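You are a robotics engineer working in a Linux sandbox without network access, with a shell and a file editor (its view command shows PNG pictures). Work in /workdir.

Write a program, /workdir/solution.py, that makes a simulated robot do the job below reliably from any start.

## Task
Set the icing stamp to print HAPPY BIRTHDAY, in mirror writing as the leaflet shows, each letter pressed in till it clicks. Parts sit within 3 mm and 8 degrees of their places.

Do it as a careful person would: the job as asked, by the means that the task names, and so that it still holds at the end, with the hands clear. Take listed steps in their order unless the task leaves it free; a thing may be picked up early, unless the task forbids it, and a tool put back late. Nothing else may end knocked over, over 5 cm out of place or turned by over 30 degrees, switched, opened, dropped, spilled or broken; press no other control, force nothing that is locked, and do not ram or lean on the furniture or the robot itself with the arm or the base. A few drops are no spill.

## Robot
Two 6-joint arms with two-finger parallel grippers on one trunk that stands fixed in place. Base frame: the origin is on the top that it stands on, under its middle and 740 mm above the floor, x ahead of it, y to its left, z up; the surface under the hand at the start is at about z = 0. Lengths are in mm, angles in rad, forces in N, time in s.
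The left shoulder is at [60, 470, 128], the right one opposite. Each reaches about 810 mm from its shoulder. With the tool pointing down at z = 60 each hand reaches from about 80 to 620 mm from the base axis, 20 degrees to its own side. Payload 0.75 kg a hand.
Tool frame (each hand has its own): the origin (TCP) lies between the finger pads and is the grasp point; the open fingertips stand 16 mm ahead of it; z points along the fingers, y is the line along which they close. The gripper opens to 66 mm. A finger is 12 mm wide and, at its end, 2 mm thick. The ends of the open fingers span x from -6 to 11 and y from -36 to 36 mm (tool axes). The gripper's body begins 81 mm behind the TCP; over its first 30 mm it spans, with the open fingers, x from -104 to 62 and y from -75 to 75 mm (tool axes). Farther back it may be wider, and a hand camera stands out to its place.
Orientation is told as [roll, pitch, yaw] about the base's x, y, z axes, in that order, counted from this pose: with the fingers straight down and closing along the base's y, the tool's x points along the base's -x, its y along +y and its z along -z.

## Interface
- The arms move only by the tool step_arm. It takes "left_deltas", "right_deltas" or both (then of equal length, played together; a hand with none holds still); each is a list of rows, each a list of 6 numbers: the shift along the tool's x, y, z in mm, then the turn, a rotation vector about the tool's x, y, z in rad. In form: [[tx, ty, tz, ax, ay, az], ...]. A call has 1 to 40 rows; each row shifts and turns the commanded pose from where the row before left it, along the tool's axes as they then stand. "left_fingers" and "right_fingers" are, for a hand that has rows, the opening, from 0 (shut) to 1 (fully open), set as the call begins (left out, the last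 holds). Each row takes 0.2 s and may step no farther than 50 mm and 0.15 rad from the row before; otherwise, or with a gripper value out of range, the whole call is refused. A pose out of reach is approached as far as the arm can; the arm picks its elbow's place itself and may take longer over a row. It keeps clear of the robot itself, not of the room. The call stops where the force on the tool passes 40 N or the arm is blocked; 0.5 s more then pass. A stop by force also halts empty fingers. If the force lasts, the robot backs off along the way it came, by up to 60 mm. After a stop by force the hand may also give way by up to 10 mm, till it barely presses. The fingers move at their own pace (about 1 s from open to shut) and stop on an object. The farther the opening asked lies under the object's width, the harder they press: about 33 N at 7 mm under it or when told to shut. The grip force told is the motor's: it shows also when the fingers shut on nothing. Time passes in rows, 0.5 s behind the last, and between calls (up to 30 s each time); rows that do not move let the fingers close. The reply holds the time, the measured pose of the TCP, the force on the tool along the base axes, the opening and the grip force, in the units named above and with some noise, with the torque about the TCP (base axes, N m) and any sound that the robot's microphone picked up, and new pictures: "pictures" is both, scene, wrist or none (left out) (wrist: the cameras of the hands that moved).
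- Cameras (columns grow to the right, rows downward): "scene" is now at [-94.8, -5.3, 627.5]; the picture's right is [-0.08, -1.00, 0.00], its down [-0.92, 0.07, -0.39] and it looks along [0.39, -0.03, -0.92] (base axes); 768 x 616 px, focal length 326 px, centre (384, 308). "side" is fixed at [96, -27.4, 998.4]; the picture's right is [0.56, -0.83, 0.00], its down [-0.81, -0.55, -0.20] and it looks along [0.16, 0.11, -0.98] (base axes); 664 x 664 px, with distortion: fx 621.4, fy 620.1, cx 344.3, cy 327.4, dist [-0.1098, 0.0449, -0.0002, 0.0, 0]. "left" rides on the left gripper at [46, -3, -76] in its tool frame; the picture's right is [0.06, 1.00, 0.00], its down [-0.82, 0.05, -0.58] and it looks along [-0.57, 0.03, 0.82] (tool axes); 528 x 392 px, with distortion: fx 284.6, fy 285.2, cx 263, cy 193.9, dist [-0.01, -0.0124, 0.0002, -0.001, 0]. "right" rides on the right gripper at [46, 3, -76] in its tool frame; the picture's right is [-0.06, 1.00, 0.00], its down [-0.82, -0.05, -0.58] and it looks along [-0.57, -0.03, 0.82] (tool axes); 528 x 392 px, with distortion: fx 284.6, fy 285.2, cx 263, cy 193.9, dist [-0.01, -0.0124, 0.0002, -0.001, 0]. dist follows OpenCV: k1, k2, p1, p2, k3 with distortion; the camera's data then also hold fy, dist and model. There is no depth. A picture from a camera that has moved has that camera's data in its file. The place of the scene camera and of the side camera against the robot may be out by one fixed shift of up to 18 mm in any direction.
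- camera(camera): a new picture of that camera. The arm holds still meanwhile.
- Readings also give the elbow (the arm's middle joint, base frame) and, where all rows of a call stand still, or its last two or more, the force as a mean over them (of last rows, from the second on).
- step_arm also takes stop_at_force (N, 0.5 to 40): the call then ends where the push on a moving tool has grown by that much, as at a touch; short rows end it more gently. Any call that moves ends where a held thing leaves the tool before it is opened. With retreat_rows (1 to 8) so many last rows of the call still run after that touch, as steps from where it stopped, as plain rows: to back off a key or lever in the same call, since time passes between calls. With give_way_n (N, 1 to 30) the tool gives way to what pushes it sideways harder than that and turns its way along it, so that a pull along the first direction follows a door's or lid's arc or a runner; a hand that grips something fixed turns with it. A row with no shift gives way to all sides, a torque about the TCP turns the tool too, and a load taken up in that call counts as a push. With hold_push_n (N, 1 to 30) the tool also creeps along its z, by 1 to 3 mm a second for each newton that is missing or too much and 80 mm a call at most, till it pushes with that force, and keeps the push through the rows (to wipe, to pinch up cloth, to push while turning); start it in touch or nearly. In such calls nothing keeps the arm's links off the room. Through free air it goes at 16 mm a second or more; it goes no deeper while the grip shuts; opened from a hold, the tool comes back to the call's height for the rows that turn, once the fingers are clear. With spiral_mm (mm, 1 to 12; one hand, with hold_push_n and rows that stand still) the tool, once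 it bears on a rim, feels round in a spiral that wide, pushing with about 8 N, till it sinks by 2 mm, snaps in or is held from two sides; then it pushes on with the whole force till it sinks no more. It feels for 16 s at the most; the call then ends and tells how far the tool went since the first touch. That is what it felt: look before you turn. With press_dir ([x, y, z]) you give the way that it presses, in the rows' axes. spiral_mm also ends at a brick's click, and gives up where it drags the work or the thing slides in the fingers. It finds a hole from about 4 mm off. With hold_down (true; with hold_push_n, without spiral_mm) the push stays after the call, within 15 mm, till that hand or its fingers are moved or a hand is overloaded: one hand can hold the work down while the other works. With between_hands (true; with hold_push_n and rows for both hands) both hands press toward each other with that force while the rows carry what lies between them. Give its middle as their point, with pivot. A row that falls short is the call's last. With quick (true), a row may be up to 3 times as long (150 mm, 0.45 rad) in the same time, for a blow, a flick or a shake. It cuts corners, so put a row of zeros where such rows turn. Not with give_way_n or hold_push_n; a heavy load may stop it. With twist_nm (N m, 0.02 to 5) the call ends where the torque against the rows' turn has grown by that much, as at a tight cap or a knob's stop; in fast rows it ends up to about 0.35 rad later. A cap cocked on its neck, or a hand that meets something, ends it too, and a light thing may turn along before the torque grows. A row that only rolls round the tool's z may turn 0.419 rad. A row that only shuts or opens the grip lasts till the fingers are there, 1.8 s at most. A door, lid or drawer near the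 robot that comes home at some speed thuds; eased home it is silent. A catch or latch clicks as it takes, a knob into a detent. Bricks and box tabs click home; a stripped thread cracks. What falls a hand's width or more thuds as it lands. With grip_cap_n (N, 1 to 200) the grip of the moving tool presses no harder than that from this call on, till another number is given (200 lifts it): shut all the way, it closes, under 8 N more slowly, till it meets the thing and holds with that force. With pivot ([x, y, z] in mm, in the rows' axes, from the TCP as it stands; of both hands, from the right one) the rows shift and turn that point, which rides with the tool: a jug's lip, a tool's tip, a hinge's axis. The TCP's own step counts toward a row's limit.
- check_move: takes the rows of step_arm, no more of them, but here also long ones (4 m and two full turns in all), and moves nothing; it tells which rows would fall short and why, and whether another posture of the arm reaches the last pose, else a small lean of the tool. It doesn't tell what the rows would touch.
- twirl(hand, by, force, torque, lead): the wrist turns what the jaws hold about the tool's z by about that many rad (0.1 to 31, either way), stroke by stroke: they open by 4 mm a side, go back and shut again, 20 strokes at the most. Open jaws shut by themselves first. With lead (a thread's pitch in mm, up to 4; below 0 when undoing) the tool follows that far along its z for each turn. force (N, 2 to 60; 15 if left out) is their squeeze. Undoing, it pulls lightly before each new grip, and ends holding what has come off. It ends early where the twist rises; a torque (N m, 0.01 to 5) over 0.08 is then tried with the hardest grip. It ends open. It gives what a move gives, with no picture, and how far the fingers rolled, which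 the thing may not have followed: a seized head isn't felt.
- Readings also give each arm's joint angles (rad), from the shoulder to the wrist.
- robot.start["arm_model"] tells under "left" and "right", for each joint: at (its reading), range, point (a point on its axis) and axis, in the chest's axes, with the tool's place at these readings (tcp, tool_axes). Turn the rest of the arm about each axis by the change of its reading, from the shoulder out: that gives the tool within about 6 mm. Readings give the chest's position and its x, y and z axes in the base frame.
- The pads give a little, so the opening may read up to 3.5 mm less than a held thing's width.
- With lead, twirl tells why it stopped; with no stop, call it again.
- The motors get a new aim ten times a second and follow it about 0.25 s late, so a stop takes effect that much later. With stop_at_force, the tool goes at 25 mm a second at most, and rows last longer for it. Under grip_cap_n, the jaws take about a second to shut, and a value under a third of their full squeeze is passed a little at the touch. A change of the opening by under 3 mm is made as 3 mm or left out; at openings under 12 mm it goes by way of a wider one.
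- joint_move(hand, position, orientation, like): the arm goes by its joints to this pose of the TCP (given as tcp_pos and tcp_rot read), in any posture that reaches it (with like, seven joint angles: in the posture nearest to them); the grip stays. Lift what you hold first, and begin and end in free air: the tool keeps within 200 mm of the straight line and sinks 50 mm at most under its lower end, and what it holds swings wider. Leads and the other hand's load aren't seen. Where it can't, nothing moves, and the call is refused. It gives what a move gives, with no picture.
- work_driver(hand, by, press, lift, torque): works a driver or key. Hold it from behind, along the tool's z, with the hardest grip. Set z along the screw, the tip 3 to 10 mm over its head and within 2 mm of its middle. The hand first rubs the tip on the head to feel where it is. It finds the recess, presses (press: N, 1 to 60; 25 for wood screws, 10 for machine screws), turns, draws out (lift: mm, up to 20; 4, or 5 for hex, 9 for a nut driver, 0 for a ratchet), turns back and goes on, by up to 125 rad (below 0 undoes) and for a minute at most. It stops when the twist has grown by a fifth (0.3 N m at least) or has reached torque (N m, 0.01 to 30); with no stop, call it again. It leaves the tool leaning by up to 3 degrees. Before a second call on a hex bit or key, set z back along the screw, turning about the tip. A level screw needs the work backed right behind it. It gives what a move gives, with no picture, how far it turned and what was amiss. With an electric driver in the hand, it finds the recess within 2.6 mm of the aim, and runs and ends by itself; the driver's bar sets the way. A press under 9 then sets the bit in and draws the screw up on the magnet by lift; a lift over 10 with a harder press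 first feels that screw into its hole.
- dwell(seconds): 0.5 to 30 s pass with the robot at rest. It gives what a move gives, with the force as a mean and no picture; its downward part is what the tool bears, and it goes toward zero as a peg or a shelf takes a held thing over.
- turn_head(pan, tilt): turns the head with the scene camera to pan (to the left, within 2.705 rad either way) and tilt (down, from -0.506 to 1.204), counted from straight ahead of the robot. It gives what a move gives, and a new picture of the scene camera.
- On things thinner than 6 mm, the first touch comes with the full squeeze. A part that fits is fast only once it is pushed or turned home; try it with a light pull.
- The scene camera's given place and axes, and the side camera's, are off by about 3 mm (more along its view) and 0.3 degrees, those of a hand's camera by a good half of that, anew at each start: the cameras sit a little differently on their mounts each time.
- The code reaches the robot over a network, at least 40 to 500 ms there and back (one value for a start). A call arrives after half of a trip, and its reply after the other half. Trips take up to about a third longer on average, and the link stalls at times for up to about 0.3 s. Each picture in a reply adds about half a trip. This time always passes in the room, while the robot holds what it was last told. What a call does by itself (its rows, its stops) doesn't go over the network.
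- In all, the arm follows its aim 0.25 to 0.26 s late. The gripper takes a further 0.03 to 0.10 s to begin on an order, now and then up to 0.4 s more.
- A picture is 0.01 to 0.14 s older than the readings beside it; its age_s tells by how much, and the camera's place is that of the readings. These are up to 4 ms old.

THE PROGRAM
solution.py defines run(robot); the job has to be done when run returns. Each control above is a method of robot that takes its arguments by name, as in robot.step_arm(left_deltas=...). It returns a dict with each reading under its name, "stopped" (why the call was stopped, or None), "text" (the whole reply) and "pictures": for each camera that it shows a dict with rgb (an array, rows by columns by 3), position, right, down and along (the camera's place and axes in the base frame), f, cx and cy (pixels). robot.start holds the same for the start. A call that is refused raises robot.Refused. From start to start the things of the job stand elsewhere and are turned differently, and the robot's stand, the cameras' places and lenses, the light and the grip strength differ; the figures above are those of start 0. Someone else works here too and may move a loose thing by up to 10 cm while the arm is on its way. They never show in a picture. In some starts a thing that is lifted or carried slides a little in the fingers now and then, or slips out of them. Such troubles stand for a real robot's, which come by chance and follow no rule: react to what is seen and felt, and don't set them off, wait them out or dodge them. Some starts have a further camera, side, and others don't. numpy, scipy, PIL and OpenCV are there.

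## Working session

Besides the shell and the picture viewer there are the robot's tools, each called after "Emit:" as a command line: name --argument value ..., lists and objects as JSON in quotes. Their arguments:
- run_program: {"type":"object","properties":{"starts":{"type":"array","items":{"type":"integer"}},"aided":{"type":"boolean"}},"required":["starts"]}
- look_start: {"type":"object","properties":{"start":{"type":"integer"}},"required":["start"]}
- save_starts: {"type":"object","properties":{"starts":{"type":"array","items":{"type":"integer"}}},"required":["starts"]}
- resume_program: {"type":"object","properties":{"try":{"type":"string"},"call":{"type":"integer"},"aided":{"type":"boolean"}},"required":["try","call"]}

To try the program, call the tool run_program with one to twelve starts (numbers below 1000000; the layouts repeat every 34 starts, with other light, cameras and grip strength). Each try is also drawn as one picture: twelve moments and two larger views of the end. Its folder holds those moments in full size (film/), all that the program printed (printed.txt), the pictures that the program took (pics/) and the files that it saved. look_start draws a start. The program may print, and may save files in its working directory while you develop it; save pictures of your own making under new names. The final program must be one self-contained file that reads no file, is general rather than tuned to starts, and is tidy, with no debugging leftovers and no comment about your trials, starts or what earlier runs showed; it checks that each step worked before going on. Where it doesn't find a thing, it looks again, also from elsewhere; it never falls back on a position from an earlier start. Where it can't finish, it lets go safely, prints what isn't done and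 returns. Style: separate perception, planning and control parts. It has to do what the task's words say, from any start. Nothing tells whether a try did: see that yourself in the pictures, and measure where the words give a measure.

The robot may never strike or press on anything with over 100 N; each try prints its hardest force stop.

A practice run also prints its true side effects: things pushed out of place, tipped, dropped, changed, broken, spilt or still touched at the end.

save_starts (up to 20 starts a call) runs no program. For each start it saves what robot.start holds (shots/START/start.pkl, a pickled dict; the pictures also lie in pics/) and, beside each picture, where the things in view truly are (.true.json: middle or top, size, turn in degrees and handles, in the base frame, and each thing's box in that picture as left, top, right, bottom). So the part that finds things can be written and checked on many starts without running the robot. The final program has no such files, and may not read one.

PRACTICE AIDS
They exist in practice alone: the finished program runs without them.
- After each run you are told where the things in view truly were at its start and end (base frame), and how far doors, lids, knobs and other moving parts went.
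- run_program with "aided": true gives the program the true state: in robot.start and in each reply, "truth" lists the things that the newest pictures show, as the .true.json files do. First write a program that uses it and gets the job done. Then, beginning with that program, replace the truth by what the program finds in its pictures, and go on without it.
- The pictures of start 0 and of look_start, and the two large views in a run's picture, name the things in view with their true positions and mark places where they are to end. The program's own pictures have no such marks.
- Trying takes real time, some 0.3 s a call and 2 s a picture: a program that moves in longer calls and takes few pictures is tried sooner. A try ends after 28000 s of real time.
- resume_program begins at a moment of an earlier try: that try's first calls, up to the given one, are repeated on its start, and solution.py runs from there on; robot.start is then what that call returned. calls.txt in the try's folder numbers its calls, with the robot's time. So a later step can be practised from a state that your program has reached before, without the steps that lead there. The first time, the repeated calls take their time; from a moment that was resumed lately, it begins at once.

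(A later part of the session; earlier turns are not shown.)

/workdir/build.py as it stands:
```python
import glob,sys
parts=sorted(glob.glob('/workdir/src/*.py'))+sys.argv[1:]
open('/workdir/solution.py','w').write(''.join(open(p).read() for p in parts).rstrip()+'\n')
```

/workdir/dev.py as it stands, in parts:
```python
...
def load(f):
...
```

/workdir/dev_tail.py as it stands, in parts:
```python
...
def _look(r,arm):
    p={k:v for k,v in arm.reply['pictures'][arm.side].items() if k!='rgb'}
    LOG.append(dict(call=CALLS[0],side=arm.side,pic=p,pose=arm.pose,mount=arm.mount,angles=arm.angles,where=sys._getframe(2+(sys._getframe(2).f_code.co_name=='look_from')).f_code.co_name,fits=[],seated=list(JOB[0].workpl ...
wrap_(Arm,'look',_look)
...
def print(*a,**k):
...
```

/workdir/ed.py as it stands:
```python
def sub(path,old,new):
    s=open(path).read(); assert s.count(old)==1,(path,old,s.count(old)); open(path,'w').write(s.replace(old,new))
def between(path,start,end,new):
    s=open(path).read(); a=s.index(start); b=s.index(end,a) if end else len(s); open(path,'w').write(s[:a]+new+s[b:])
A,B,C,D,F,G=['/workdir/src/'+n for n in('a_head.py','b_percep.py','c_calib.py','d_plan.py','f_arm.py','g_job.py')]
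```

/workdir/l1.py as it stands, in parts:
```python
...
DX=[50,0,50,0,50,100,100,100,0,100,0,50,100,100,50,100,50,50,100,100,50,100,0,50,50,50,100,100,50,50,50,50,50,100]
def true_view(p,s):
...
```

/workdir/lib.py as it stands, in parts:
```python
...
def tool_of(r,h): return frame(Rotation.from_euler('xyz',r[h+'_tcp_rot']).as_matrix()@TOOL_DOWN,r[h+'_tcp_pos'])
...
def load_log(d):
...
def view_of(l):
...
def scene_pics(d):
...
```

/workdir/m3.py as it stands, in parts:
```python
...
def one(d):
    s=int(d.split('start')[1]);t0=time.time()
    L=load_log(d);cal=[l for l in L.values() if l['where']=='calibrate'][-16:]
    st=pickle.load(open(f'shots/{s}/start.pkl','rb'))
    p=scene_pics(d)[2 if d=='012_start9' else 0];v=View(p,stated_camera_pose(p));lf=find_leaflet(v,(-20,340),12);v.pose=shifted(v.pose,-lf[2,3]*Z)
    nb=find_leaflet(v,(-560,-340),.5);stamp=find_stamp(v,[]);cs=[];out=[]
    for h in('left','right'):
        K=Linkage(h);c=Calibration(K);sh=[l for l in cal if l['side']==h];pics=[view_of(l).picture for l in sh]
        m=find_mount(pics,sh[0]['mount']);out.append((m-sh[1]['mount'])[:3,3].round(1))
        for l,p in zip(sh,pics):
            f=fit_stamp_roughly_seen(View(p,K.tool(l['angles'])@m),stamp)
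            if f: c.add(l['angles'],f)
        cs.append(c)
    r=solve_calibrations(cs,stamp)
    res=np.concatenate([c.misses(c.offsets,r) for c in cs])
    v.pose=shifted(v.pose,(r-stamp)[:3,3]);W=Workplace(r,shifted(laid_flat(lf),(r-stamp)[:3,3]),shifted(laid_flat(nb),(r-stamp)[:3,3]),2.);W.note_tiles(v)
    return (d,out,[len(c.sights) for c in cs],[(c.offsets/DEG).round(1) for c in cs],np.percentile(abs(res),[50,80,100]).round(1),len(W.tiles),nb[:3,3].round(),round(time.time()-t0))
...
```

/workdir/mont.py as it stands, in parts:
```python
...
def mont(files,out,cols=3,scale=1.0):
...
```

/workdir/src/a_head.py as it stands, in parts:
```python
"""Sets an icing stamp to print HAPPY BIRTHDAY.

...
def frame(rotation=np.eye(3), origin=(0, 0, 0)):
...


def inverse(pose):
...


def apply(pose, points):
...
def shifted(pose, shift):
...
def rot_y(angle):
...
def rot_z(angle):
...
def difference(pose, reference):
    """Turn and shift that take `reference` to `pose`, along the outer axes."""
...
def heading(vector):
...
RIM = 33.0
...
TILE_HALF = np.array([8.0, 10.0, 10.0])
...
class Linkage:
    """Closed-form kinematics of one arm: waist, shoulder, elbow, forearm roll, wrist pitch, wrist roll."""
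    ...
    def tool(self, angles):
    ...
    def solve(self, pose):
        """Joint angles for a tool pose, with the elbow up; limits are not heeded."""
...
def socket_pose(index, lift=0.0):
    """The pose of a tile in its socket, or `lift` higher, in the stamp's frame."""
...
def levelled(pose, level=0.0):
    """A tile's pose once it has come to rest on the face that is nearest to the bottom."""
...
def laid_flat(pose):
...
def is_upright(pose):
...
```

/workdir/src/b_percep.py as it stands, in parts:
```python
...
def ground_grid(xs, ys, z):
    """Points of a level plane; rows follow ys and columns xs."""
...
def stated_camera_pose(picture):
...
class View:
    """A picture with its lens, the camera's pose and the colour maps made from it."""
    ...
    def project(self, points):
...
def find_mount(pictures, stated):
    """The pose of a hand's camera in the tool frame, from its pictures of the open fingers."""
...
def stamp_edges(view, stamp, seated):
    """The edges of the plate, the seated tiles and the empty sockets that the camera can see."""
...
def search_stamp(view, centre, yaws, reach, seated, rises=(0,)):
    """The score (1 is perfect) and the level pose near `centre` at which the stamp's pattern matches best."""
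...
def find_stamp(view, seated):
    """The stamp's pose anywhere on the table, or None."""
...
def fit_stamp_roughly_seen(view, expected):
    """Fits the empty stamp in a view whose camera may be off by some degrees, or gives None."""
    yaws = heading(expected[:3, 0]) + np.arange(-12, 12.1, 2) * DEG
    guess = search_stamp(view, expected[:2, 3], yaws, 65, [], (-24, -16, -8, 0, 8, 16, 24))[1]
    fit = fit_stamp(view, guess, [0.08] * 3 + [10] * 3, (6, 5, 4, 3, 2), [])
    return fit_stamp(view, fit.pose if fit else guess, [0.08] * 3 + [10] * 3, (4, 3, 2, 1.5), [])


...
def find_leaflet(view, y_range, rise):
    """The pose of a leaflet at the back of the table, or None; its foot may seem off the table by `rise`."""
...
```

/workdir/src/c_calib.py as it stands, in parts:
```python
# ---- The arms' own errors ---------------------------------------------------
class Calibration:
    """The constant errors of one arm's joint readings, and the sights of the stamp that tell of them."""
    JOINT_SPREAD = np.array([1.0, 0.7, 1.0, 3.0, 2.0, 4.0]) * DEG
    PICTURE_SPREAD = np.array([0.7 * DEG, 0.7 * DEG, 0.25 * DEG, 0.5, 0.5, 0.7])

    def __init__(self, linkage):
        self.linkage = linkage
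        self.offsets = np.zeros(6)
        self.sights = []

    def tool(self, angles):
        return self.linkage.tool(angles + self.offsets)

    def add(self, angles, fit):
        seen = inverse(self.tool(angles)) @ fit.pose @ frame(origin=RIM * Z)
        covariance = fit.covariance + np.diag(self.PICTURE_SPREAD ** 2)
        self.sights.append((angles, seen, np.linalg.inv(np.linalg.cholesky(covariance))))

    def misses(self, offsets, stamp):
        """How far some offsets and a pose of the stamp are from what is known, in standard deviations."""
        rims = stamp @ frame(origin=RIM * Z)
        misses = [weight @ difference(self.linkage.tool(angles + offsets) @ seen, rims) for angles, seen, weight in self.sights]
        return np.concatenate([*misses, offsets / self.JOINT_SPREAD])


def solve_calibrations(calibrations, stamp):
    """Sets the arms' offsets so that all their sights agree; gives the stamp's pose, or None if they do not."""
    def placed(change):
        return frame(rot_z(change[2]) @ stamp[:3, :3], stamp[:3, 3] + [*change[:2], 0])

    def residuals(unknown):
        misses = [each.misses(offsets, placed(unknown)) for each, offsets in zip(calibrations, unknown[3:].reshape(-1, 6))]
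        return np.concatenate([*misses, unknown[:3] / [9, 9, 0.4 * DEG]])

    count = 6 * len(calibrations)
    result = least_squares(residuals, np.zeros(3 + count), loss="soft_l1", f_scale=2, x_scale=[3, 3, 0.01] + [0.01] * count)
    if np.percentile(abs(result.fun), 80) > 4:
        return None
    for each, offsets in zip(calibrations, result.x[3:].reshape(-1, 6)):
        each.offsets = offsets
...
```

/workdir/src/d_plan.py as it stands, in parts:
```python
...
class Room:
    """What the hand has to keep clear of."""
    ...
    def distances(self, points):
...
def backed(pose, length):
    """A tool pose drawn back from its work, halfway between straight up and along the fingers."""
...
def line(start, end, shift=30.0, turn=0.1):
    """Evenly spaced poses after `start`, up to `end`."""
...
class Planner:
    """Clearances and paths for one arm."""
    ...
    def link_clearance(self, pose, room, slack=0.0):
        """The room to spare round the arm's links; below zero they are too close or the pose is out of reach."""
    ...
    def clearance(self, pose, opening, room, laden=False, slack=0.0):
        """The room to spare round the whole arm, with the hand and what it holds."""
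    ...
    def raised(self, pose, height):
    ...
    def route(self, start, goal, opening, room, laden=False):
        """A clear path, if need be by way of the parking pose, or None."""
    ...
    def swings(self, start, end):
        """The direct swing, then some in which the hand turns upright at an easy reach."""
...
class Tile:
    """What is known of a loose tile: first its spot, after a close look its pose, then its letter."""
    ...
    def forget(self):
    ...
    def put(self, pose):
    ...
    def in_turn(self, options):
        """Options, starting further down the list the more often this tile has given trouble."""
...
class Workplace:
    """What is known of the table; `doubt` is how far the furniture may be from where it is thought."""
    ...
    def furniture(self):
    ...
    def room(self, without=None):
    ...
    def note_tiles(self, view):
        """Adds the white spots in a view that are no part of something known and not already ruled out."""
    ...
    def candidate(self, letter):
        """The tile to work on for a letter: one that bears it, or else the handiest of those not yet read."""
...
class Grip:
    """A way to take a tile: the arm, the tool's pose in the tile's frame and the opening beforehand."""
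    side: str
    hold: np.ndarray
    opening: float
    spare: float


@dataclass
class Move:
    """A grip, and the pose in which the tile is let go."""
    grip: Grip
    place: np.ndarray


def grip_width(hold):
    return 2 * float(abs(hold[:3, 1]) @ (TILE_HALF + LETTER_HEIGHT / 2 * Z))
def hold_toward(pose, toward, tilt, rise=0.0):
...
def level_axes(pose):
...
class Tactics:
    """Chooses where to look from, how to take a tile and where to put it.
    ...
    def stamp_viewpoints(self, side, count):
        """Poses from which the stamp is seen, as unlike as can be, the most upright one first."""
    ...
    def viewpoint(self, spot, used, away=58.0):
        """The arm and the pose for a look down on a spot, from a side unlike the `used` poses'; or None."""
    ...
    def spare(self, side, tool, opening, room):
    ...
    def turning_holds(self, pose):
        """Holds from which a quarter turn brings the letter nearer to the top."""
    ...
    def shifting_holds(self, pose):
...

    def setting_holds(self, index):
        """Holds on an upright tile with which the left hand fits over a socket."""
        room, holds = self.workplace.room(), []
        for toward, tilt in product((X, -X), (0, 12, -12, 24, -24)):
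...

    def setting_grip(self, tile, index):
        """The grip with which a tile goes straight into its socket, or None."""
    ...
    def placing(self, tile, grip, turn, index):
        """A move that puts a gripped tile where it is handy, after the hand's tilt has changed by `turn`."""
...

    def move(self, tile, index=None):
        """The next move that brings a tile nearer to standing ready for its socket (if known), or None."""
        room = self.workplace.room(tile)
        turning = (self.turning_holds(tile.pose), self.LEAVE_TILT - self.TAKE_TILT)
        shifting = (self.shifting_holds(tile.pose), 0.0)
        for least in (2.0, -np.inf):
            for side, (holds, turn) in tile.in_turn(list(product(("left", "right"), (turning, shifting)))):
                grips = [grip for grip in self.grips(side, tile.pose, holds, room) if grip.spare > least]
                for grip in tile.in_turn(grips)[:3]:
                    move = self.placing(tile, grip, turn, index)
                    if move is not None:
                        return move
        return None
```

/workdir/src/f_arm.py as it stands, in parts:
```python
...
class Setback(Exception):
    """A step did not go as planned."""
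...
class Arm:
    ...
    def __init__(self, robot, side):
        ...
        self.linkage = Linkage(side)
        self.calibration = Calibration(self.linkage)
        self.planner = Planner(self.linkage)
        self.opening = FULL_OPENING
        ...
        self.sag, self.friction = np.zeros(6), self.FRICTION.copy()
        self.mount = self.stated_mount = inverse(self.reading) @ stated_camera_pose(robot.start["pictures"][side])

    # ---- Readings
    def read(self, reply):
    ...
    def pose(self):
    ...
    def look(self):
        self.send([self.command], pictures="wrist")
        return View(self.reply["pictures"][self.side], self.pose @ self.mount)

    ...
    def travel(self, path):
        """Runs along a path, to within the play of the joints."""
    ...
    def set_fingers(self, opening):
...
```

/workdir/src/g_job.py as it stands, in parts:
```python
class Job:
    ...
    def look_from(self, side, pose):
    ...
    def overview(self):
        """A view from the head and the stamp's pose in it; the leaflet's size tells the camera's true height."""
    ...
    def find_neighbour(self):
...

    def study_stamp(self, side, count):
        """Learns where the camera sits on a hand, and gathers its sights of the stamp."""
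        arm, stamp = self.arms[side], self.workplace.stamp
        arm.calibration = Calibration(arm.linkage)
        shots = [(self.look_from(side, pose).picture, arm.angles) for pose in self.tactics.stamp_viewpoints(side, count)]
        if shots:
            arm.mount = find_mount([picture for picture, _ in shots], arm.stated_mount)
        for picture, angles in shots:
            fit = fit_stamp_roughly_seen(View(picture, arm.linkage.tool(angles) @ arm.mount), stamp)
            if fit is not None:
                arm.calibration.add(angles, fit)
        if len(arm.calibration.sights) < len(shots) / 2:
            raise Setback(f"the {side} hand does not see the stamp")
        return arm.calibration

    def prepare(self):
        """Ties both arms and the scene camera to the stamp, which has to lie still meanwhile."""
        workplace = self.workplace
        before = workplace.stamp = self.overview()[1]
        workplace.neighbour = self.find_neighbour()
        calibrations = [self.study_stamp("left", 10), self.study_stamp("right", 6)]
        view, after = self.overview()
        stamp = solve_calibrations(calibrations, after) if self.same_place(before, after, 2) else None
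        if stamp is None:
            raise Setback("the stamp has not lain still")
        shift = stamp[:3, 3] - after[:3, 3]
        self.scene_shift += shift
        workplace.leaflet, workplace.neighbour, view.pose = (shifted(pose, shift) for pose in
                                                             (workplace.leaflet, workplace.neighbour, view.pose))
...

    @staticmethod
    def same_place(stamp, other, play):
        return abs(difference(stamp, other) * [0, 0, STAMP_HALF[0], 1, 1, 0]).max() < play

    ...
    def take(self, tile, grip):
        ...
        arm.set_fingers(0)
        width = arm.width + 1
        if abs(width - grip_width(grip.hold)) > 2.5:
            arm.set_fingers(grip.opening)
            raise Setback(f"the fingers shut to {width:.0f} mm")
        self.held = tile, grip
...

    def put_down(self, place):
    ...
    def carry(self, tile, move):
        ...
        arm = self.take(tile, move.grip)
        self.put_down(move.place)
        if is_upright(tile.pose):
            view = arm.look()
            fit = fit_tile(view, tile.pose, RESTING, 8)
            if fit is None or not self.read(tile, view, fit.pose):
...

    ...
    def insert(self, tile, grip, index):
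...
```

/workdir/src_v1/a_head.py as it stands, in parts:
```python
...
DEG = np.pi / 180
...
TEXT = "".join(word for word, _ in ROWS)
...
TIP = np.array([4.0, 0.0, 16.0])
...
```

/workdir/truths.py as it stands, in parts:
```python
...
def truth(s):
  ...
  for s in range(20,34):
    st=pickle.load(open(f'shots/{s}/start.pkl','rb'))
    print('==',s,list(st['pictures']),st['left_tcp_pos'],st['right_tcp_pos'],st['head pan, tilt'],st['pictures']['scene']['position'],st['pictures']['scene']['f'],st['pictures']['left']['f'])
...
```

```bash
cd /workdir && cat > m4.py <<'EOF'
exec(open('lib.py').read())
ims=[]
for d in ('012_start0','012_start19'):
    L=load_log(d);cal=[l for l in L.values() if l['where']=='calibrate'][-16:]
    p=scene_pics(d)[0];v=View(p,stated_camera_pose(p));lf=find_leaflet(v,(-20,340),12);v.pose=shifted(v.pose,-lf[2,3]*Z);stamp=find_stamp(v,[])
    for h in('left','right'):
        K=Linkage(h);sh=[l for l in cal if l['side']==h];m=sh[1]['mount']
        for l in sh:
            v=View(view_of(l).picture,K.tool(l['angles'])@m)
            f=fit_stamp_roughly_seen(v,stamp)
            true=K.tool(l['angles'])@inverse(l['pose'])@l['fits'][0][2]
            yaws = heading(stamp[:3, 0]) + np.arange(-12, 12.1, 2) * DEG
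            sc,g = search_stamp(v, stamp[:2, 3], yaws, 65, [], (-24, -16, -8, 0, 8, 16, 24))
            if f is None:
                print(d,h,difference(true,stamp)*[57,57,57,1,1,1],difference(g,true)*[57,57,57,1,1,1],round(sc,2))
                im=v.picture['rgb'][...,::-1].copy()
                for q in v.project(apply(g,np.vstack([e.points for e in stamp_edges(v,g,[])]))): cv2.circle(im,tuple(map(int,q.round())),1,(0,200,0),-1)
                ims.append(im[:280])
mont(ims,'v/a.png',3)
EOF
rm -f v/a.png; python m4.py
```

```text
012_start0 left [-2.02  0.82  5.73 14.13  2.86  5.67] [ 2.06 -0.72  0.23  0.87  3.14  2.33] 0.62
012_start0 left [-0.6   2.67  4.69  6.87 -1.12  7.58] [  0.69  -2.64  -0.71  -8.87   9.12 -31.58] 0.65
012_start0 left [-3.12  2.61  5.05  0.27 12.66 -7.82] [  3.25  -2.45   0.91  14.73 -26.66 -16.18] 0.62
012_start19 left [-0.15 -0.76  1.62 -1.18  6.8   2.41] [  0.14   0.76   0.37  25.18 -17.8  -26.41] 0.63
012_start19 left [ 0.65  1.2   0.93 -5.42  5.63  0.68] [ -0.62  -1.21   1.06  -5.58 -30.63 -24.68] 0.61
012_start19 right [ 0.28  3.16 -6.79 -4.15 -0.5  -1.24] [ -0.44  -3.14   0.83   2.15  35.5  -22.76] 0.65
```

View /workdir/v/a.png

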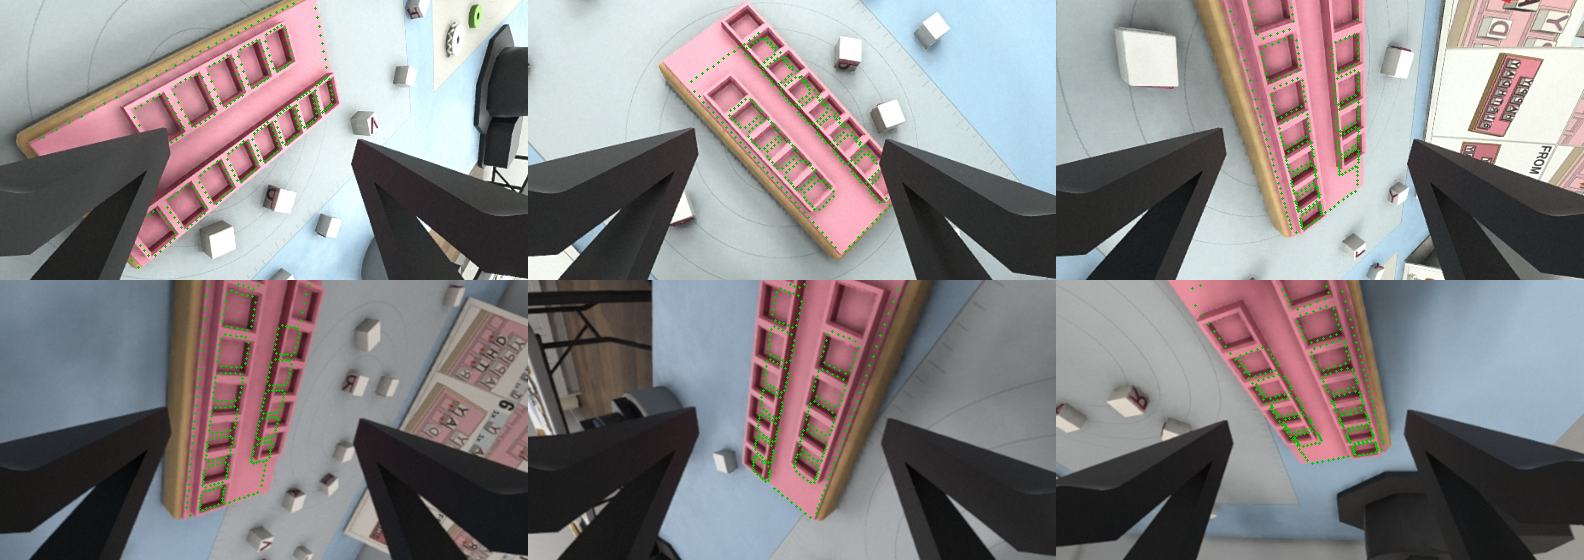

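```bash
cd /workdir && python - <<'EOF'
from ed import *
sub(B,"65, [], (-24, -16, -8, 0, 8, 16, 24))[1]","55, [], (-6, 0, 6))[1]")
open(C,'w').write('''# ---- The arms' own errors ---------------------------------------------------
class Calibration:
    """Where an arm's camera sits and the constant errors of its joint readings, learnt from pictures of the stamp."""
    JOINT_SPREAD = np.array([1.0, 0.7, 1.0, 3.0, 2.0, 4.0]) * DEG
    PICTURE_SPREAD = np.array([0.7 * DEG, 0.7 * DEG, 0.25 * DEG, 0.5, 0.5, 0.7])

    def __init__(self, linkage, stated_mount, shots=()):
        self.linkage, self.shots = linkage, shots
        self.mount = find_mount([picture for picture, _ in shots], stated_mount) if shots else stated_mount
        self.offsets = np.zeros(6)
        self.sights = []

    def tool(self, angles):
        return self.linkage.tool(angles + self.offsets)

    def view(self, picture, angles):
        return View(picture, self.tool(angles) @ self.mount)

    def sight(self, stamp):
        """Finds the stamp in each shot, as seen from the tool."""
        self.sights = []
        for picture, angles in self.shots:
            fit = fit_stamp_roughly_seen(self.view(picture, angles), stamp)
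            if fit is not None:
                seen = inverse(self.tool(angles)) @ fit.pose @ frame(origin=RIM * Z)
                covariance = fit.covariance + np.diag(self.PICTURE_SPREAD ** 2)
                self.sights.append((angles, seen, np.linalg.inv(np.linalg.cholesky(covariance))))

    def misses(self, offsets, stamp):
        """How far some offsets and a pose of the stamp are from what is known, in standard deviations."""
        rims = stamp @ frame(origin=RIM * Z)
        misses = [weight @ difference(self.linkage.tool(angles + offsets) @ seen, rims) for angles, seen, weight in self.sights]
        return np.concatenate([*misses, offsets / self.JOINT_SPREAD])


def solve_calibrations(calibrations, stamp):
    """Sets the arms' offsets so that all their sights agree; gives the stamp's pose, or None if they do not."""
    def placed(change):
        return frame(rot_z(change[2]) @ stamp[:3, :3], stamp[:3, 3] + [*change[:2], 0])

    def residuals(unknown):
        misses = [each.misses(offsets, placed(unknown)) for each, offsets in zip(calibrations, unknown[3:].reshape(-1, 6))]
        return np.concatenate([*misses, unknown[:3] / [9, 9, 0.4 * DEG]])

    unknown = np.zeros(3 + 6 * len(calibrations))
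    for _ in range(2):
        for each in calibrations:
            each.sight(placed(unknown))
        scales = [3, 3] + [0.01] * (len(unknown) - 2)
        unknown = least_squares(residuals, unknown, loss="soft_l1", f_scale=2, x_scale=scales).x
        for each, offsets in zip(calibrations, unknown[3:].reshape(-1, 6)):
            each.offsets = offsets
    seen = all(2 * len(each.sights) >= len(each.shots) for each in calibrations)
    return placed(unknown) if seen and np.percentile(abs(residuals(unknown)), 80) < 3 else None


''')
sub(F,"        self.calibration = Calibration(self.linkage)\n","")
sub(F,"        self.mount = self.stated_mount = inverse(self.reading) @ stated_camera_pose(robot.start[\"pictures\"][side])\n",
"        self.stated_mount = inverse(self.reading) @ stated_camera_pose(robot.start[\"pictures\"][side])\n        self.calibration = Calibration(self.linkage, self.stated_mount)\n")
sub(F,"return View(self.reply[\"pictures\"][self.side], self.pose @ self.mount)","return self.calibration.view(self.reply[\"pictures\"][self.side], self.angles)")
between(G,"    def study_stamp(","    @staticmethod\n    def same_place",'''    def study_stamp(self, side, count):
        """Gathers a hand's pictures of the stamp for its calibration."""
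        arm, poses = self.arms[side], self.tactics.stamp_viewpoints(side, count)
        shots = [(self.look_from(side, pose).picture, arm.angles) for pose in poses]
        return Calibration(arm.linkage, arm.stated_mount, shots)

    def prepare(self):
        """Ties both arms and the scene camera to the stamp, which has to lie still meanwhile."""
        workplace = self.workplace
        before = workplace.stamp = self.overview()[1]
        workplace.neighbour = self.find_neighbour()
        calibrations = {"left": self.study_stamp("left", 10), "right": self.study_stamp("right", 6)}
        view, after = self.overview()
        if not self.same_place(before, after, 2):
            raise Setback("the stamp has been moved")
        stamp = solve_calibrations(list(calibrations.values()), after)
        if stamp is None:
            raise Setback("the hands' pictures of the stamp do not agree")
        for side, calibration in calibrations.items():
            self.arms[side].calibration = calibration
        shift = stamp[:3, 3] - after[:3, 3]
        self.scene_shift += shift
        view.pose = shifted(view.pose, shift)
        workplace.leaflet, workplace.neighbour = shifted(workplace.leaflet, shift), shifted(workplace.neighbour, shift)
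        workplace.stamp, workplace.doubt, self.ready = stamp, 2.0, True
        workplace.note_tiles(view)

''')
sub('/workdir/dev_tail.py',"mount=arm.mount","mount=arm.calibration.mount")
between('/workdir/m3.py',"        K=Linkage(h);c=","    r=solve","""        sh=[l for l in cal if l['side']==h];cs.append(Calibration(Linkage(h),sh[0]['mount'],[(view_of(l).picture,l['angles']) for l in sh]))
""")
sub('/workdir/m3.py',"Pool(4)","Pool(2)")
EOF
OMP_NUM_THREADS=1 python m3.py
```

```text
011_start10 [] [10, 6] [array([-0.8,  0. , -0.1,  1.1, -2.4, -3.3]), array([ 0.4,  0.3, -0.1, -1.5, -1.9, -2.5])] [0.3 0.6 1.2] 16 [ 447. -443.   -0.] 13
011_start13 [] [10, 6] [array([ 1. , -0.3,  0.4, -2.3, -0.4, -1.4]), array([-0.8, -0.4,  0.4,  1.6,  0.2, -0.4])] [0.3 0.5 1.2] 16 [ 539. -468.   -0.] 14
012_start0 [] [9, 6] [array([-0.7, -0.1,  0.1,  2.9,  0.7,  3.4]), array([ 0.7,  0.1,  0.4, -0.5, -2. ,  6.3])] [0.3 0.6 2.1] 16 [ 490. -469.    0.] 13
012_start3 [] [10, 6] [array([-0.5,  0.2, -0.2,  1.4, -2.4, -1.7]), array([ 0.1,  0.6, -0.4, -0.3, -2.5,  1.7])] [0.3 0.5 2.6] 17 [ 437. -423.    0.] 14
012_start19 [] [10, 6] [array([ 0.2,  0. ,  0. ,  0. , -0.7,  1.7]), array([ 0.2,  0.4, -0.7, -0.8, -0.2, -6.9])] [0.3 0.6 1.9] 16 [ 552. -416.    0.] 15
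012_start29 [] [10, 6] [array([ 0.1,  0.1, -0.3,  0.5,  0.6,  3.1]), array([-1.2, -0.2,  0.3,  2.5,  0.8,  1.3])] [0.3 0.5 1.2] 16 [ 510. -460.    0.] 14
012_start4 [] [10, 6] [array([ 0.2, -0.2,  0. , -0.4,  1.1, -0.7]), array([ 1.1,  0.5, -0.2, -2.9,  0.3, -3.2])] [0.3 0.6 1.4] 17 [ 498. -457.    0.] 16
012_start22 [] [10, 6] [array([ 1.4, -0.2, -0.1, -3. ,  1.2,  0.8]), array([-0.3, -0.5,  0.9,  1.4, -1. , -4.9])] [0.4 0.7 1.7] 16 [ 433. -412.   -0.] 14
012_start9 [] [10, 6] [array([-0.6,  0.2, -0.5,  1.3, -0.6, -4.2]), array([-1. , -0.3, -0.2,  1.2,  1.2, -5.1])] [0.4 0.8 3.4] 16 [ 558. -406.   -0.] 13
012_start15 [] [10, 6] [array([-1. ,  0.3, -0.2,  3.2, -0.4,  0.9]), array([-0.7, -0.3, -0.3,  2.2,  0.3, -0.5])] [0.5 0.9 4.6] 16 [ 543. -458.    0.] 13
```

```bash
cd /workdir && cat > leaf_all.py <<'EOF'
from l1 import *
out={}
for s in range(34):
    p=pickle.load(open(f'shots/{s}/start.pkl','rb'))['pictures']['scene'];v=true_view(p,s)[0]
    out[s]=(laid_flat(find_leaflet(v,(-20,340),2)),frame(origin=(445+DX[s],-461+50*(s in(3,9,19,22,33)),0)))
pickle.dump(out,open('leaflets.pkl','wb'))
EOF
python leaf_all.py; cat > sim_plan.py <<'EOF'
exec(open('lib.py').read())
from truths import truth
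from multiprocessing import Pool
LEAF=pickle.load(open('leaflets.pkl','rb'));SEED=int(sys.argv[3]) if len(sys.argv)>3 else 0;SHAKE=sys.argv[4] if len(sys.argv)>4 else ''
def one(s):
    rng=np.random.default_rng(s+100*SEED)
    t0=time.time();T=truth(s);t=[t for t in T if t['name']=='icing stamp'][0];st=pickle.load(open(f'shots/{s}/start.pkl','rb'))
    W=Workplace();P={h:Planner(Linkage(h)) for h in('left','right')};Ta=Tactics(P,W);out=[];hi=[]
    at={h:tool_of(st,h) for h in P}
    def go(side,goal,op,room,laden=False):
        p=P[side].route(at[side],goal,op,room,laden)
        if p is None: out.append(f'NOROUTE{side[0]}{apply(at[side],TIP).round()}{apply(goal,TIP).round()}')
        elif laden: hi.append(max(apply(x,TIP)[2] for x in p))
        at[side]=goal
    for h in P: go(h,P[h].parking,66,W.room())
    W.stamp=frame(rot_z(t['yaw']*DEG),[*t['centre'][:2],0]);W.leaflet,W.neighbour=LEAF[s];dx,dy=W.neighbour[:2,3]-[445,-461]
    for h,n in(('left',10),('right',6)):
        vs=Ta.stamp_viewpoints(h,n);out.append(len(vs))
        for v in vs+[P[h].parking]: go(h,v,66,W.room())
    W.doubt=2.;true={}
    for t in T:
        if 'tile' in t['name'] and t['tilt']:
            k=Tile(np.array(t['centre'][:2],float));W.tiles.append(k)
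            true[k]=(frame(rot_z(rng.uniform(0,6.28))@rot_y(np.pi/2)@rot_z(np.pi*rng.integers(2)),[*t['centre'][:2],8]),t['name'][0].upper())
    for l,x,y in(('E',238,354),('V',177,0),('L',304,-54)):
        k=Tile(np.array([x+dx,y+dy],float));W.tiles.append(k);true[k]=(frame(rot_z(1.57),[*k.spot,10]),l)
    if 's' in SHAKE:
        for _ in range(300):
            a=rng.uniform(0,6.28);S=shifted(W.stamp,rot_z(a)@X*rng.uniform(40,100))@frame(rot_z(rng.uniform(-.4,.4)))
            pts=apply(S,ground_grid(np.linspace(-102,102,21),np.linspace(-46,46,10),10).reshape(-1,3))
            if Room(W.furniture()+[k.solid for k in W.tiles]).distances(pts).min()>0 and pts[:,0].min()>-50: W.stamp=S;out.append(f'S{S[:2,3].round()}');break
    if 't' in SHAKE:
        for k in W.tiles[:13:2]:
            for _ in range(300):
                q=k.spot+(rot_z(rng.uniform(0,6.28))@X*rng.uniform(40,100))[:2]
                if W.room(k).distances(np.r_[q,8][None])[0]>20 and q[0]>-30: k.spot=q;true[k][0][:2,3]=q;break
    def do(k,idx):
        m=Ta.move(k,idx)
        if m is None: out.append(f'FAIL{k.spot.round()}');return False
        g=m.grip;go(g.side,backed(k.pose@g.hold,30),g.opening,W.room());go(g.side,backed(m.place@g.hold,30),20,W.room(k),True)
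        out.append(g.side[0]+('U' if is_upright(m.place) else 's')+(f'({g.spare:.0f})' if g.spare<3 else ''));k.put(levelled(m.place));return True
    for i,l in enumerate(TEXT):
        while k:=W.candidate(l):
            if k.pose is None:
                v=Ta.viewpoint(k.spot,[])
                if v is None: out.append(f'NOVIEW{k.spot}')
                else: go(v[0],v[1],66,W.room())
                k.put(true[k][0])
            if is_upright(k.pose): k.letter=true[k][1]
            if k.letter not in(l,None): continue
            g=Ta.setting_grip(k,i) if k.letter else None
            if g: break
            k.moves+=1;k.setbacks+=k.moves>4
            if k.letter: out.append('re')
            if not do(k,i if k.letter else None): k.setbacks+=3
        if k is None: out.append('MISSING');continue
        tl=np.arccos(-g.hold[2,2])/DEG;out.append(l+(f'{tl:.0f}' if tl>1 else '')+'.')
        go('left',backed(k.pose@g.hold,30),g.opening,W.room());go('left',W.stamp@socket_pose(i,33)@g.hold,20,W.room(k),True)
        W.tiles.remove(k);W.seated.append(i)
    odd=[o for o in out[2:] if o not in('lU','ls') and not(len(o)==2 and o[1]=='.')]
    return (s,f'{time.time()-t0:.0f}s',*out[:2],'ls',out.count('ls'),*odd,*(['high',[int(h) for h in hi if h>105]] if max(hi)>105 else []))
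with Pool(2) as Pl:
    for r in Pl.imap(one,range(int(sys.argv[1]),int(sys.argv[2]))): print(*r,flush=True)
EOF
OMP_NUM_THREADS=1 timeout 560 python sim_plan.py 0 34
```

```text
0 5s 10 6 ls 9
1 6s 10 6 ls 11
2 5s 10 6 ls 8
3 5s 10 6 ls 9 lU(3) rU
4 6s 10 6 ls 10
5 6s 10 6 ls 8 lU(3) NOROUTEl[265. 233.  39.][251. 239.  36.]
6 5s 10 6 ls 9 rs rs(1)
7 5s 10 6 ls 10
8 6s 10 6 ls 12
9 4s 10 6 ls 9 rs
10 5s 10 6 ls 10
11 4s 10 6 ls 5 lU(3) lU(2)
12 4s 10 6 ls 9 Y12.
13 4s 10 6 ls 9 rU rs
14 5s 10 6 ls 8 lU(3)
15 4s 10 6 ls 7 A12. P12. P24. Y24. rU H12. D12. A24. Y24.
16 6s 10 6 ls 11 lU(3)
17 4s 10 6 ls 10 lU(3) FAIL[188. 472.] FAIL[188. 472.] FAIL[188. 472.] MISSING
18 4s 10 6 ls 11
19 4s 10 6 ls 9
20 5s 10 6 ls 10 NOROUTEl[172. 180.  39.][163. 188.  36.]
21 6s 10 6 ls 9 rU
22 5s 10 6 ls 8
23 6s 10 6 ls 10
24 7s 10 6 ls 11
25 5s 10 6 ls 8
26 4s 10 6 ls 9 rs
27 5s 10 6 ls 8 rs
28 6s 10 6 ls 9
29 5s 10 6 ls 10 lU(3)
30 5s 10 6 ls 8 rs
31 5s 10 6 ls 9
32 6s 10 6 ls 10
33 4s 10 6 ls 9
```

```bash
cd /workdir && cat > p1.py <<'EOF'
exec(open('lib.py').read())
from truths import truth
LEAF=pickle.load(open('leaflets.pkl','rb'))
s=17;T=truth(s);t=[t for t in T if t['name']=='icing stamp'][0]
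W=Workplace(frame(rot_z(t['yaw']*DEG),[*t['centre'][:2],0]),*LEAF[s],2.);P={h:Planner(Linkage(h)) for h in('left','right')};Ta=Tactics(P,W)
print([(t['name'],t['centre'],t['yaw'],t['tilt']) for t in T if np.hypot(t['centre'][0]-60,t['centre'][1]-470)<220 and 'tile' in t['name']])
for yaw in range(0,90,10):
    pose=frame(rot_z(yaw*DEG)@rot_y(np.pi/2),[188,472,8]);room=W.room();o=[]
    for toward in level_axes(pose):
        row=[]
        for tilt in(-45,-36,-24,-12,0,12,24,36,45):
            tool=pose@hold_toward(pose,toward,tilt*DEG);row.append(Ta.spare('left',tool,31,room))
        o.append(f"{heading(toward)/DEG:.0f}:"+','.join('-' if r==-np.inf else f'{r:.0f}' for r in row))
    print(yaw,*o)
for s in range(34):
    for t in truth(s):
        if 'tile' in t['name'] and np.hypot(t['centre'][0]-60,t['centre'][1]-470)<175: print(s,t['name'],t['centre'],t['yaw'])
EOF
python p1.py; python - <<'EOF'
import cv2,sys
sys.path.insert(0,'/workdir')
im=cv2.imread('/workdir/shots/17/pics/000_scene.png');cv2.imwrite('/workdir/v/a.png',cv2.resize(im[150:480,60:500],None,fx=2.2,fy=2.2,interpolation=cv2.INTER_CUBIC))
EOF
```

```text
[('h-letter tile', [103.0, 312.0, 8.0], -38.0, 90), ('r-letter tile', [188.0, 472.0, 8.0], -148.0, 90), ('t-letter tile', [193.0, 311.0, 8.0], -105.0, 90)]
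0 90:-107,-78,-43,-39,-37,-39,-38,-31,-24 -90:-20,-27,-36,-39,-36,-39,-37,-71,-101 0:0,10,9,-3,-22,-43,-,-,- -180:-,-,-,-,-,-,-,-,-
10 100:-104,-76,-46,-39,-40,-38,-30,-18,-9 -80:-7,-14,-26,-36,-40,-39,-40,-69,-99 10:0,7,7,-4,-23,-44,-,-,- -170:-,-,-,-85,-,-,-,-,-
20 110:-96,-69,-45,-46,-43,-33,-20,-7,-6 -70:-6,-6,-14,-28,-39,-46,-45,-63,-91 20:0,4,4,-5,-22,-41,-,-,- -160:-,-,-,-79,-73,-51,-,-,-
30 120:-83,-58,-55,-52,-39,-24,-9,-6,-5 -60:-4,-5,-6,-17,-33,-48,-55,-55,-78 30:-18,-4,1,-3,-18,-37,-,-,- -150:-,-,-,-58,-59,-48,-24,-,-
40 130:-68,-67,-64,-50,-30,-22,-16,-4,-3 -50:-3,-3,-5,-7,-23,-44,-60,-68,-67 40:-44,-25,-9,-4,-12,-33,-,-,- -140:-,-,-,-40,-40,-38,-23,-21,-
50 140:-,-,-,-41,-37,-36,-22,-1,- -40:-1,-1,-2,-4,-11,-34,-,-,- 50:-65,-43,-25,-10,-21,-42,-60,-70,-69 -130:-70,-70,-65,-49,-28,-24,-18,-38,-
60 150:-,-,-,-55,-55,-46,-24,-,- -30:0,1,1,-3,-17,-36,-,-,- 60:-83,-58,-37,-19,-31,-48,-57,-57,-57 -120:-57,-57,-57,-52,-38,-22,-13,-52,-78
70 160:-,-,-,-75,-72,-51,-,-,- -20:0,4,3,-5,-22,-40,-,-,- 70:-96,-69,-44,-26,-38,-47,-47,-47,-47 -110:-47,-47,-46,-47,-42,-32,-21,-63,-91
80 170:-,-,-,-87,-,-,-,-,- -10:0,7,6,-4,-23,-44,-,-,- 80:-104,-76,-46,-35,-41,-40,-41,-41,-37 -100:-35,-39,-41,-39,-41,-38,-29,-69,-99
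1 a-letter tile [139.0, 322.0, 8.0] 18.0
5 t-letter tile [165.0, 333.0, 8.0] 104.0
6 h-letter tile [191.0, 385.0, 8.0] -56.0
9 t-letter tile [215.0, 483.0, 8.0] 58.0
14 h-letter tile [229.0, 449.0, 8.0] 54.0
14 p-letter tile [117.0, 322.0, 8.0] -98.0
17 h-letter tile [103.0, 312.0, 8.0] -38.0
17 r-letter tile [188.0, 472.0, 8.0] -148.0
18 r-letter tile [226.0, 467.0, 8.0] 109.0
20 p-letter tile [126.0, 317.0, 8.0] -36.0
21 a-letter tile [164.0, 343.0, 8.0] 119.0
22 d-letter tile [199.0, 509.0, 8.0] 49.0
24 r-letter tile [83.0, 335.0, 8.0] -92.0
25 a-letter tile [204.0, 389.0, 8.0] -85.0
26 h-letter tile [106.0, 314.0, 8.0] 5.0
30 r-letter tile [123.0, 342.0, 8.0] -98.0
30 d-letter tile [197.0, 418.0, 8.0] 134.0
32 d-letter tile [112.0, 324.0, 8.0] 21.0
```

View /workdir/v/a.png

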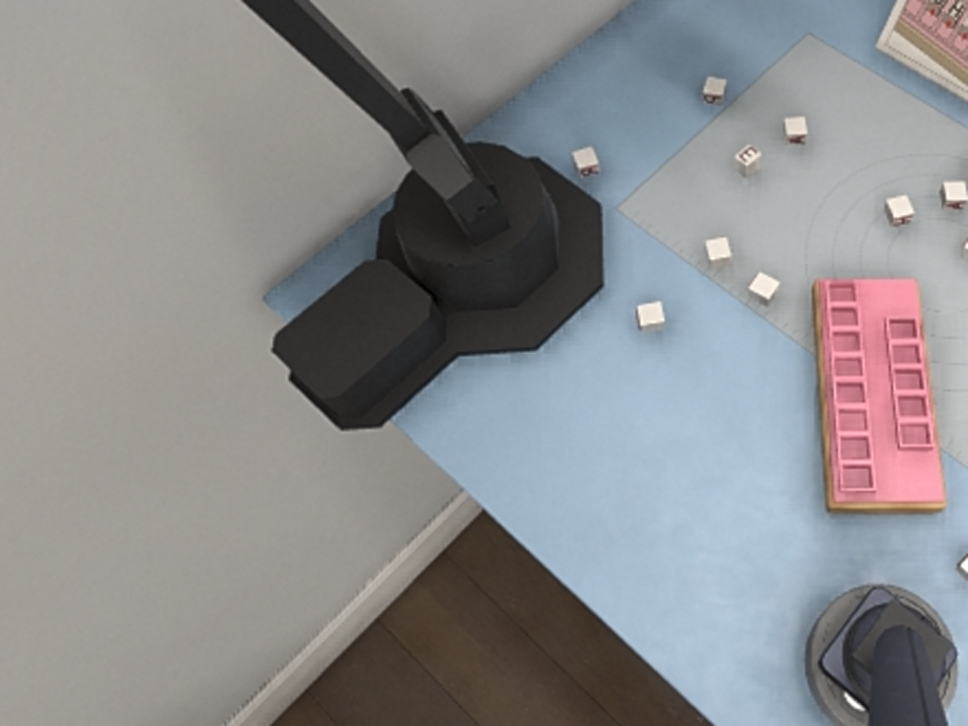

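```bash
cd /workdir && python - <<'EOF'
from ed import *
sub(D,'''    def setting_holds(self, index):''','''    def skew_holds(self, pose):
        """Holds across a tile's corners, good only for getting it out of a tight place."""
        return [(hold_toward(pose, rot_z(skew * DEG) @ toward, tilt * DEG), abs(tilt) / 20 + abs(skew) / 8)
                for toward in level_axes(pose) for skew in (15, -15, 30, -30, 45) for tilt in (0, 15, -15, 30, -30, 45, -45)]

    def setting_holds(self, index):''')
between(D,"    def move(self, tile, index=None):",None,'''    def move(self, tile, index=None):
        """The next move that brings a tile nearer to standing ready for its socket (if known), or None."""
        room = self.workplace.room(tile)
        turning = (self.turning_holds(tile.pose), self.LEAVE_TILT - self.TAKE_TILT)
        shifting, skew = (self.shifting_holds(tile.pose), 0.0), (self.skew_holds(tile.pose), 0.0)
        ways = tile.in_turn([*product(self.planners, (turning, shifting)), *product(self.planners, [skew])])
        for least, (side, (holds, turn)) in product((2.0, -np.inf), ways):
            grips = [grip for grip in self.grips(side, tile.pose, holds, room) if grip.spare > least]
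            for grip in tile.in_turn(grips)[:3]:
                move = self.placing(tile, grip, turn, index)
                if move is not None:
                    return move
        return None


''')
sub(D,'''    opening: float
    spare: float
''','''    opening: float
    spare: float

    @property
    def is_square(self):
        return abs(self.hold[:3, 1]).max() > 0.99

    def fits(self, width):
        """Whether fingers shut to this width hold the tile; in a skew hold it may swing square."""
        expected = grip_width(self.hold)
        return (expected if self.is_square else 2 * TILE_HALF.min()) - 3.5 < width < expected + 1.5
''')
between(G,"        width = arm.width + 1\n","            arm.set_fingers(grip.opening)\n            raise","        width = arm.width\n        if not grip.fits(width):\n")
sub(G,'''        self.put_down(move.place)
        if is_upright(tile.pose):''','''        self.put_down(move.place)
        if not move.grip.is_square:
            tile.forget()
        elif is_upright(tile.pose):''')
s=open('/workdir/sim_plan.py').read()
s=s.replace("if p is None: out.append(f'NOROUTE","if p is None: pickle.dump((side,at[side],goal,op,room.__dict__,laden),open(f'/tmp/nr{s}.pkl','wb'));out.append(f'NOROUTE").replace("else 's')+","else 's')+('' if g.is_square else 'x')+")
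open('/workdir/sim_plan.py','w').write(s)
EOF
grep -n "def grip_width" -A3 src/d_plan.py; python sim_plan.py 5 6;python sim_plan.py 17 21; cat > p2.py <<'EOF'
exec(open('lib.py').read())
for f in sys.argv[1:]:
    side,a,b,op,rd,laden=pickle.load(open(f'/tmp/nr{f}.pkl','rb'));room=Room.__new__(Room);room.__dict__=rd;P=Planner(Linkage(side));K=P.linkage
    print(K.solve(a),K.solve(b))
    for h in P.TRAVEL_HEIGHTS:
        first,last=P.raised(a,h),P.raised(b,h)
        print(h,min(P.link_clearance(p,room,.07) for p in line(a,first)),min(P.link_clearance(p,room,.07) for p in line(last,b)),K.solve(first),K.solve(last),[round(min(P.clearance(p,op,room,laden,.07) for p in s),1) for s in P.swings(first,last)])
EOF
python p2.py 5 20
```

```text
269:def grip_width(hold):
270-    return 2 * float(abs(hold[:3, 1]) @ (TILE_HALF + LETTER_HEIGHT / 2 * Z))
271-
272-
5 6s 10 6 ls 8 lU(3) NOROUTEl[265. 233.  39.][251. 239.  36.]
17 5s 10 6 ls 10 lU(3) lsx
18 4s 10 6 ls 11
19 4s 10 6 ls 9
20 5s 10 6 ls 10 NOROUTEl[172. 180.  39.][163. 188.  36.]
[-0.8   0.16  1.99 -0.09  1.18 -0.35] [-1.27 -0.18  2.7   1.5   0.56 -2.16]
70.0 85.7871466795819 -10.464590626892118 [-0.8   0.11  1.94 -0.08  1.28 -0.36] [-1.27 -0.32  2.65  1.22  0.6  -1.84] [-28.1, -28.1, -28.1]
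100.0 76.84505673423018 -36.05880692998028 [-0.8   0.07  1.89 -0.08  1.38 -0.37] [-1.27 -0.41  2.59  1.04  0.67 -1.61] [-53.3, -53.3, -53.3]
150.0 66.28447633043214 -67.06253096298542 [-0.8   0.02  1.77 -0.08  1.54 -0.38] [-1.27 -0.52  2.48  0.84  0.8  -1.34] [-80.8, -80.8, -80.8]
220.0 60.930176967910484 -93.68316397097976 [-0.8  -0.    1.57 -0.08  1.77 -0.4 ] [-1.27 -0.59  2.28  0.69  1.   -1.1 ] [-97.6, -97.6, -97.6]
320.0 61.059529705455475 -99.20300923074831 [-0.8   0.06  1.15 -0.09  2.13 -0.43] [-1.27 -0.58  1.93  0.59  1.26 -0.89] [-93.6, -93.6, -93.6]
45.0 94.66439616414499 9.6761984762976 [-0.8   0.15  1.98 -0.08  1.2  -0.35] [-1.27 -0.22  2.69  1.42  0.57 -2.07] [-1.5, -1.5, -1.5]
[-1.2   0.03  2.15  0.    0.96 -0.47] [-1.62 -0.17  2.69  1.46  0.59 -2.17]
70.0 54.16980690125837 -10.252266290795887 [-1.2  -0.03  2.1   0.    1.07 -0.47] [-1.62 -0.31  2.64  1.21  0.63 -1.86] [-28.6, -28.6, -28.6]
100.0 41.762610598048184 -36.84919558881268 [-1.2  -0.07  2.04  0.    1.17 -0.47] [-1.62 -0.4   2.58  1.04  0.7  -1.64] [-54.8, -54.8, -54.8]
150.0 27.5366686823985 -69.3126035831217 [-1.2  -0.12  1.92  0.    1.34 -0.47] [-1.62 -0.51  2.47  0.85  0.83 -1.38] [-83.9, -83.9, -83.9]
220.0 20.625733369825014 -97.56031154940797 [-1.2  -0.15  1.71  0.    1.58 -0.47] [-1.62 -0.58  2.27  0.71  1.02 -1.14] [-101.8, -101.8, -101.8]
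320.0 20.77537779507435 -103.69236137737562 [-1.2  -0.09  1.31  0.    1.92 -0.47] [-1.62 -0.56  1.93  0.61  1.28 -0.92] [-98.0, -98.0, -98.0]
45.0 66.74347093189732 10.584100378820494 [-1.2   0.02  2.14  0.    0.98 -0.47] [-1.62 -0.21  2.67  1.39  0.6  -2.08] [-1.0, -1.0, -1.0]
```

```bash
cd /workdir && python - <<'EOF'
from ed import *
between(D,"    def spare(self, side, tool, opening, room):","    def grips(",'''    def spare(self, side, tool, opening, room):
        """The room to spare at a tool pose and over it; little is left where the arm cannot rise to travel."""
        planner, hover = self.planners[side], backed(tool, self.HOVER)
        spare = planner.clearance(tool, opening, room)
        if spare < 0:
            return spare
        aloft = planner.link_clearance(planner.raised(hover, planner.TRAVEL_HEIGHTS[0]), room, planner.TRAVEL_SLACK)
        return min(spare, planner.clearance(hover, opening, room), max(aloft, 0.5))

''')
EOF
OMP_NUM_THREADS=1 timeout 280 python sim_plan.py 0 34 1 | grep -v "ls [0-9]*$"; echo ---; OMP_NUM_THREADS=1 timeout 280 python sim_plan.py 0 34 2 st | cut -c1-220
```

```text
2 6s 10 6 ls 12 lU(3)
4 5s 10 6 ls 9 ls(2)
5 5s 10 6 ls 11 lU(3)
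6 4s 10 6 ls 8 lU(3) rsx(1)
9 4s 10 6 ls 7 lU(3) rs rs
12 5s 10 6 ls 10 lU(2) rs Y12.
13 5s 10 6 ls 6 rs rs
15 5s 10 6 ls 6 lU(3) A12. P12. P24. Y24. lU(2) rs H12. D12. A24. Y24.
17 4s 10 6 ls 8 ls(2)
19 5s 10 6 ls 11 lU(3)
21 5s 10 6 ls 9 rU
22 4s 10 6 ls 12 lU(3)
27 4s 10 6 ls 8 rU
31 5s 10 6 ls 9 lU(2)
33 4s 10 6 ls 8 lU(2)
---
0 4s 10 6 ls 9 S[306.  84.] rs
1 6s 10 6 ls 11 S[310. 173.]
2 5s 10 6 ls 10 S[353. 231.] lU(2) lU(2)
3 7s 10 6 ls 6 S[136. 158.] FAIL[45. 67.] lU(3) rs FAIL[45. 67.] FAIL[45. 67.] MISSING
4 6s 10 6 ls 11 S[241. 166.]
5 6s 10 6 ls 11 S[385. 222.]
6 5s 10 6 ls 8 S[300. 224.] rs(-1)
7 3s 10 6 ls 6 S[178. 127.]
8 6s 10 6 ls 9 S[268. 231.] lU(3) lU(3) lsx
9 5s 10 6 ls 9 S[340. 153.] lU(3) NOVIEW[625.09 -33.99] rsx(2) rs
10 5s 10 6 ls 11 S[243.  83.]
11 4s 10 6 ls 8 S[292. 219.] lU(3)
12 5s 10 6 ls 9 S[141. 212.] Y12. H12. D12. A24. ls(2) Y24.
13 4s 10 6 ls 9 S[214. 130.] rU
14 6s 10 6 ls 12 S[187. 169.]
15 5s 10 6 ls 7 S[185. 238.] P12. lU(3) P12. Y12. rs A12. Y12.
16 7s 10 6 ls 12 S[332. 197.]
17 4s 10 6 ls 10 S[133.  95.]
18 4s 10 6 ls 7 S[406. 137.] ls(2) rs
19 4s 10 6 ls 7 S[239. 261.] lU(3) rs
20 5s 10 6 ls 9 S[262. 142.]
21 4s 10 6 ls 6 S[416.  88.] ls(2) B12. I12.
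22 5s 10 6 ls 9 S[259. 125.]
23 6s 10 6 ls 9 S[354. 213.] lsx
24 5s 10 6 ls 10 S[265. 127.] lU(3)
25 5s 10 6 ls 9 S[352. 135.] lsx(1)
26 4s 10 6 ls 10 S[335. 154.] lU(2)
27 5s 10 6 ls 7 S[262. 135.] lU(3)
28 5s 10 6 ls 9 S[390. 138.] rs(3) rs rs
29 5s 10 6 ls 8 S[245.  72.] lU(3)
30 6s 10 6 ls 10 S[318. 115.] rs
31 4s 10 6 ls 9 S[282. 189.]
32 6s 10 6 ls 10 S[353. 211.]
33 5s 10 6 ls 5 S[439. 186.] lU(3)
```

```bash
cd /workdir && python build.py dev_tail.py && python -c "
import ast,sys;ast.parse(open('solution.py').read())" && python -m pyflakes solution.py 2>/dev/null | head
```

```text
(no output)
```

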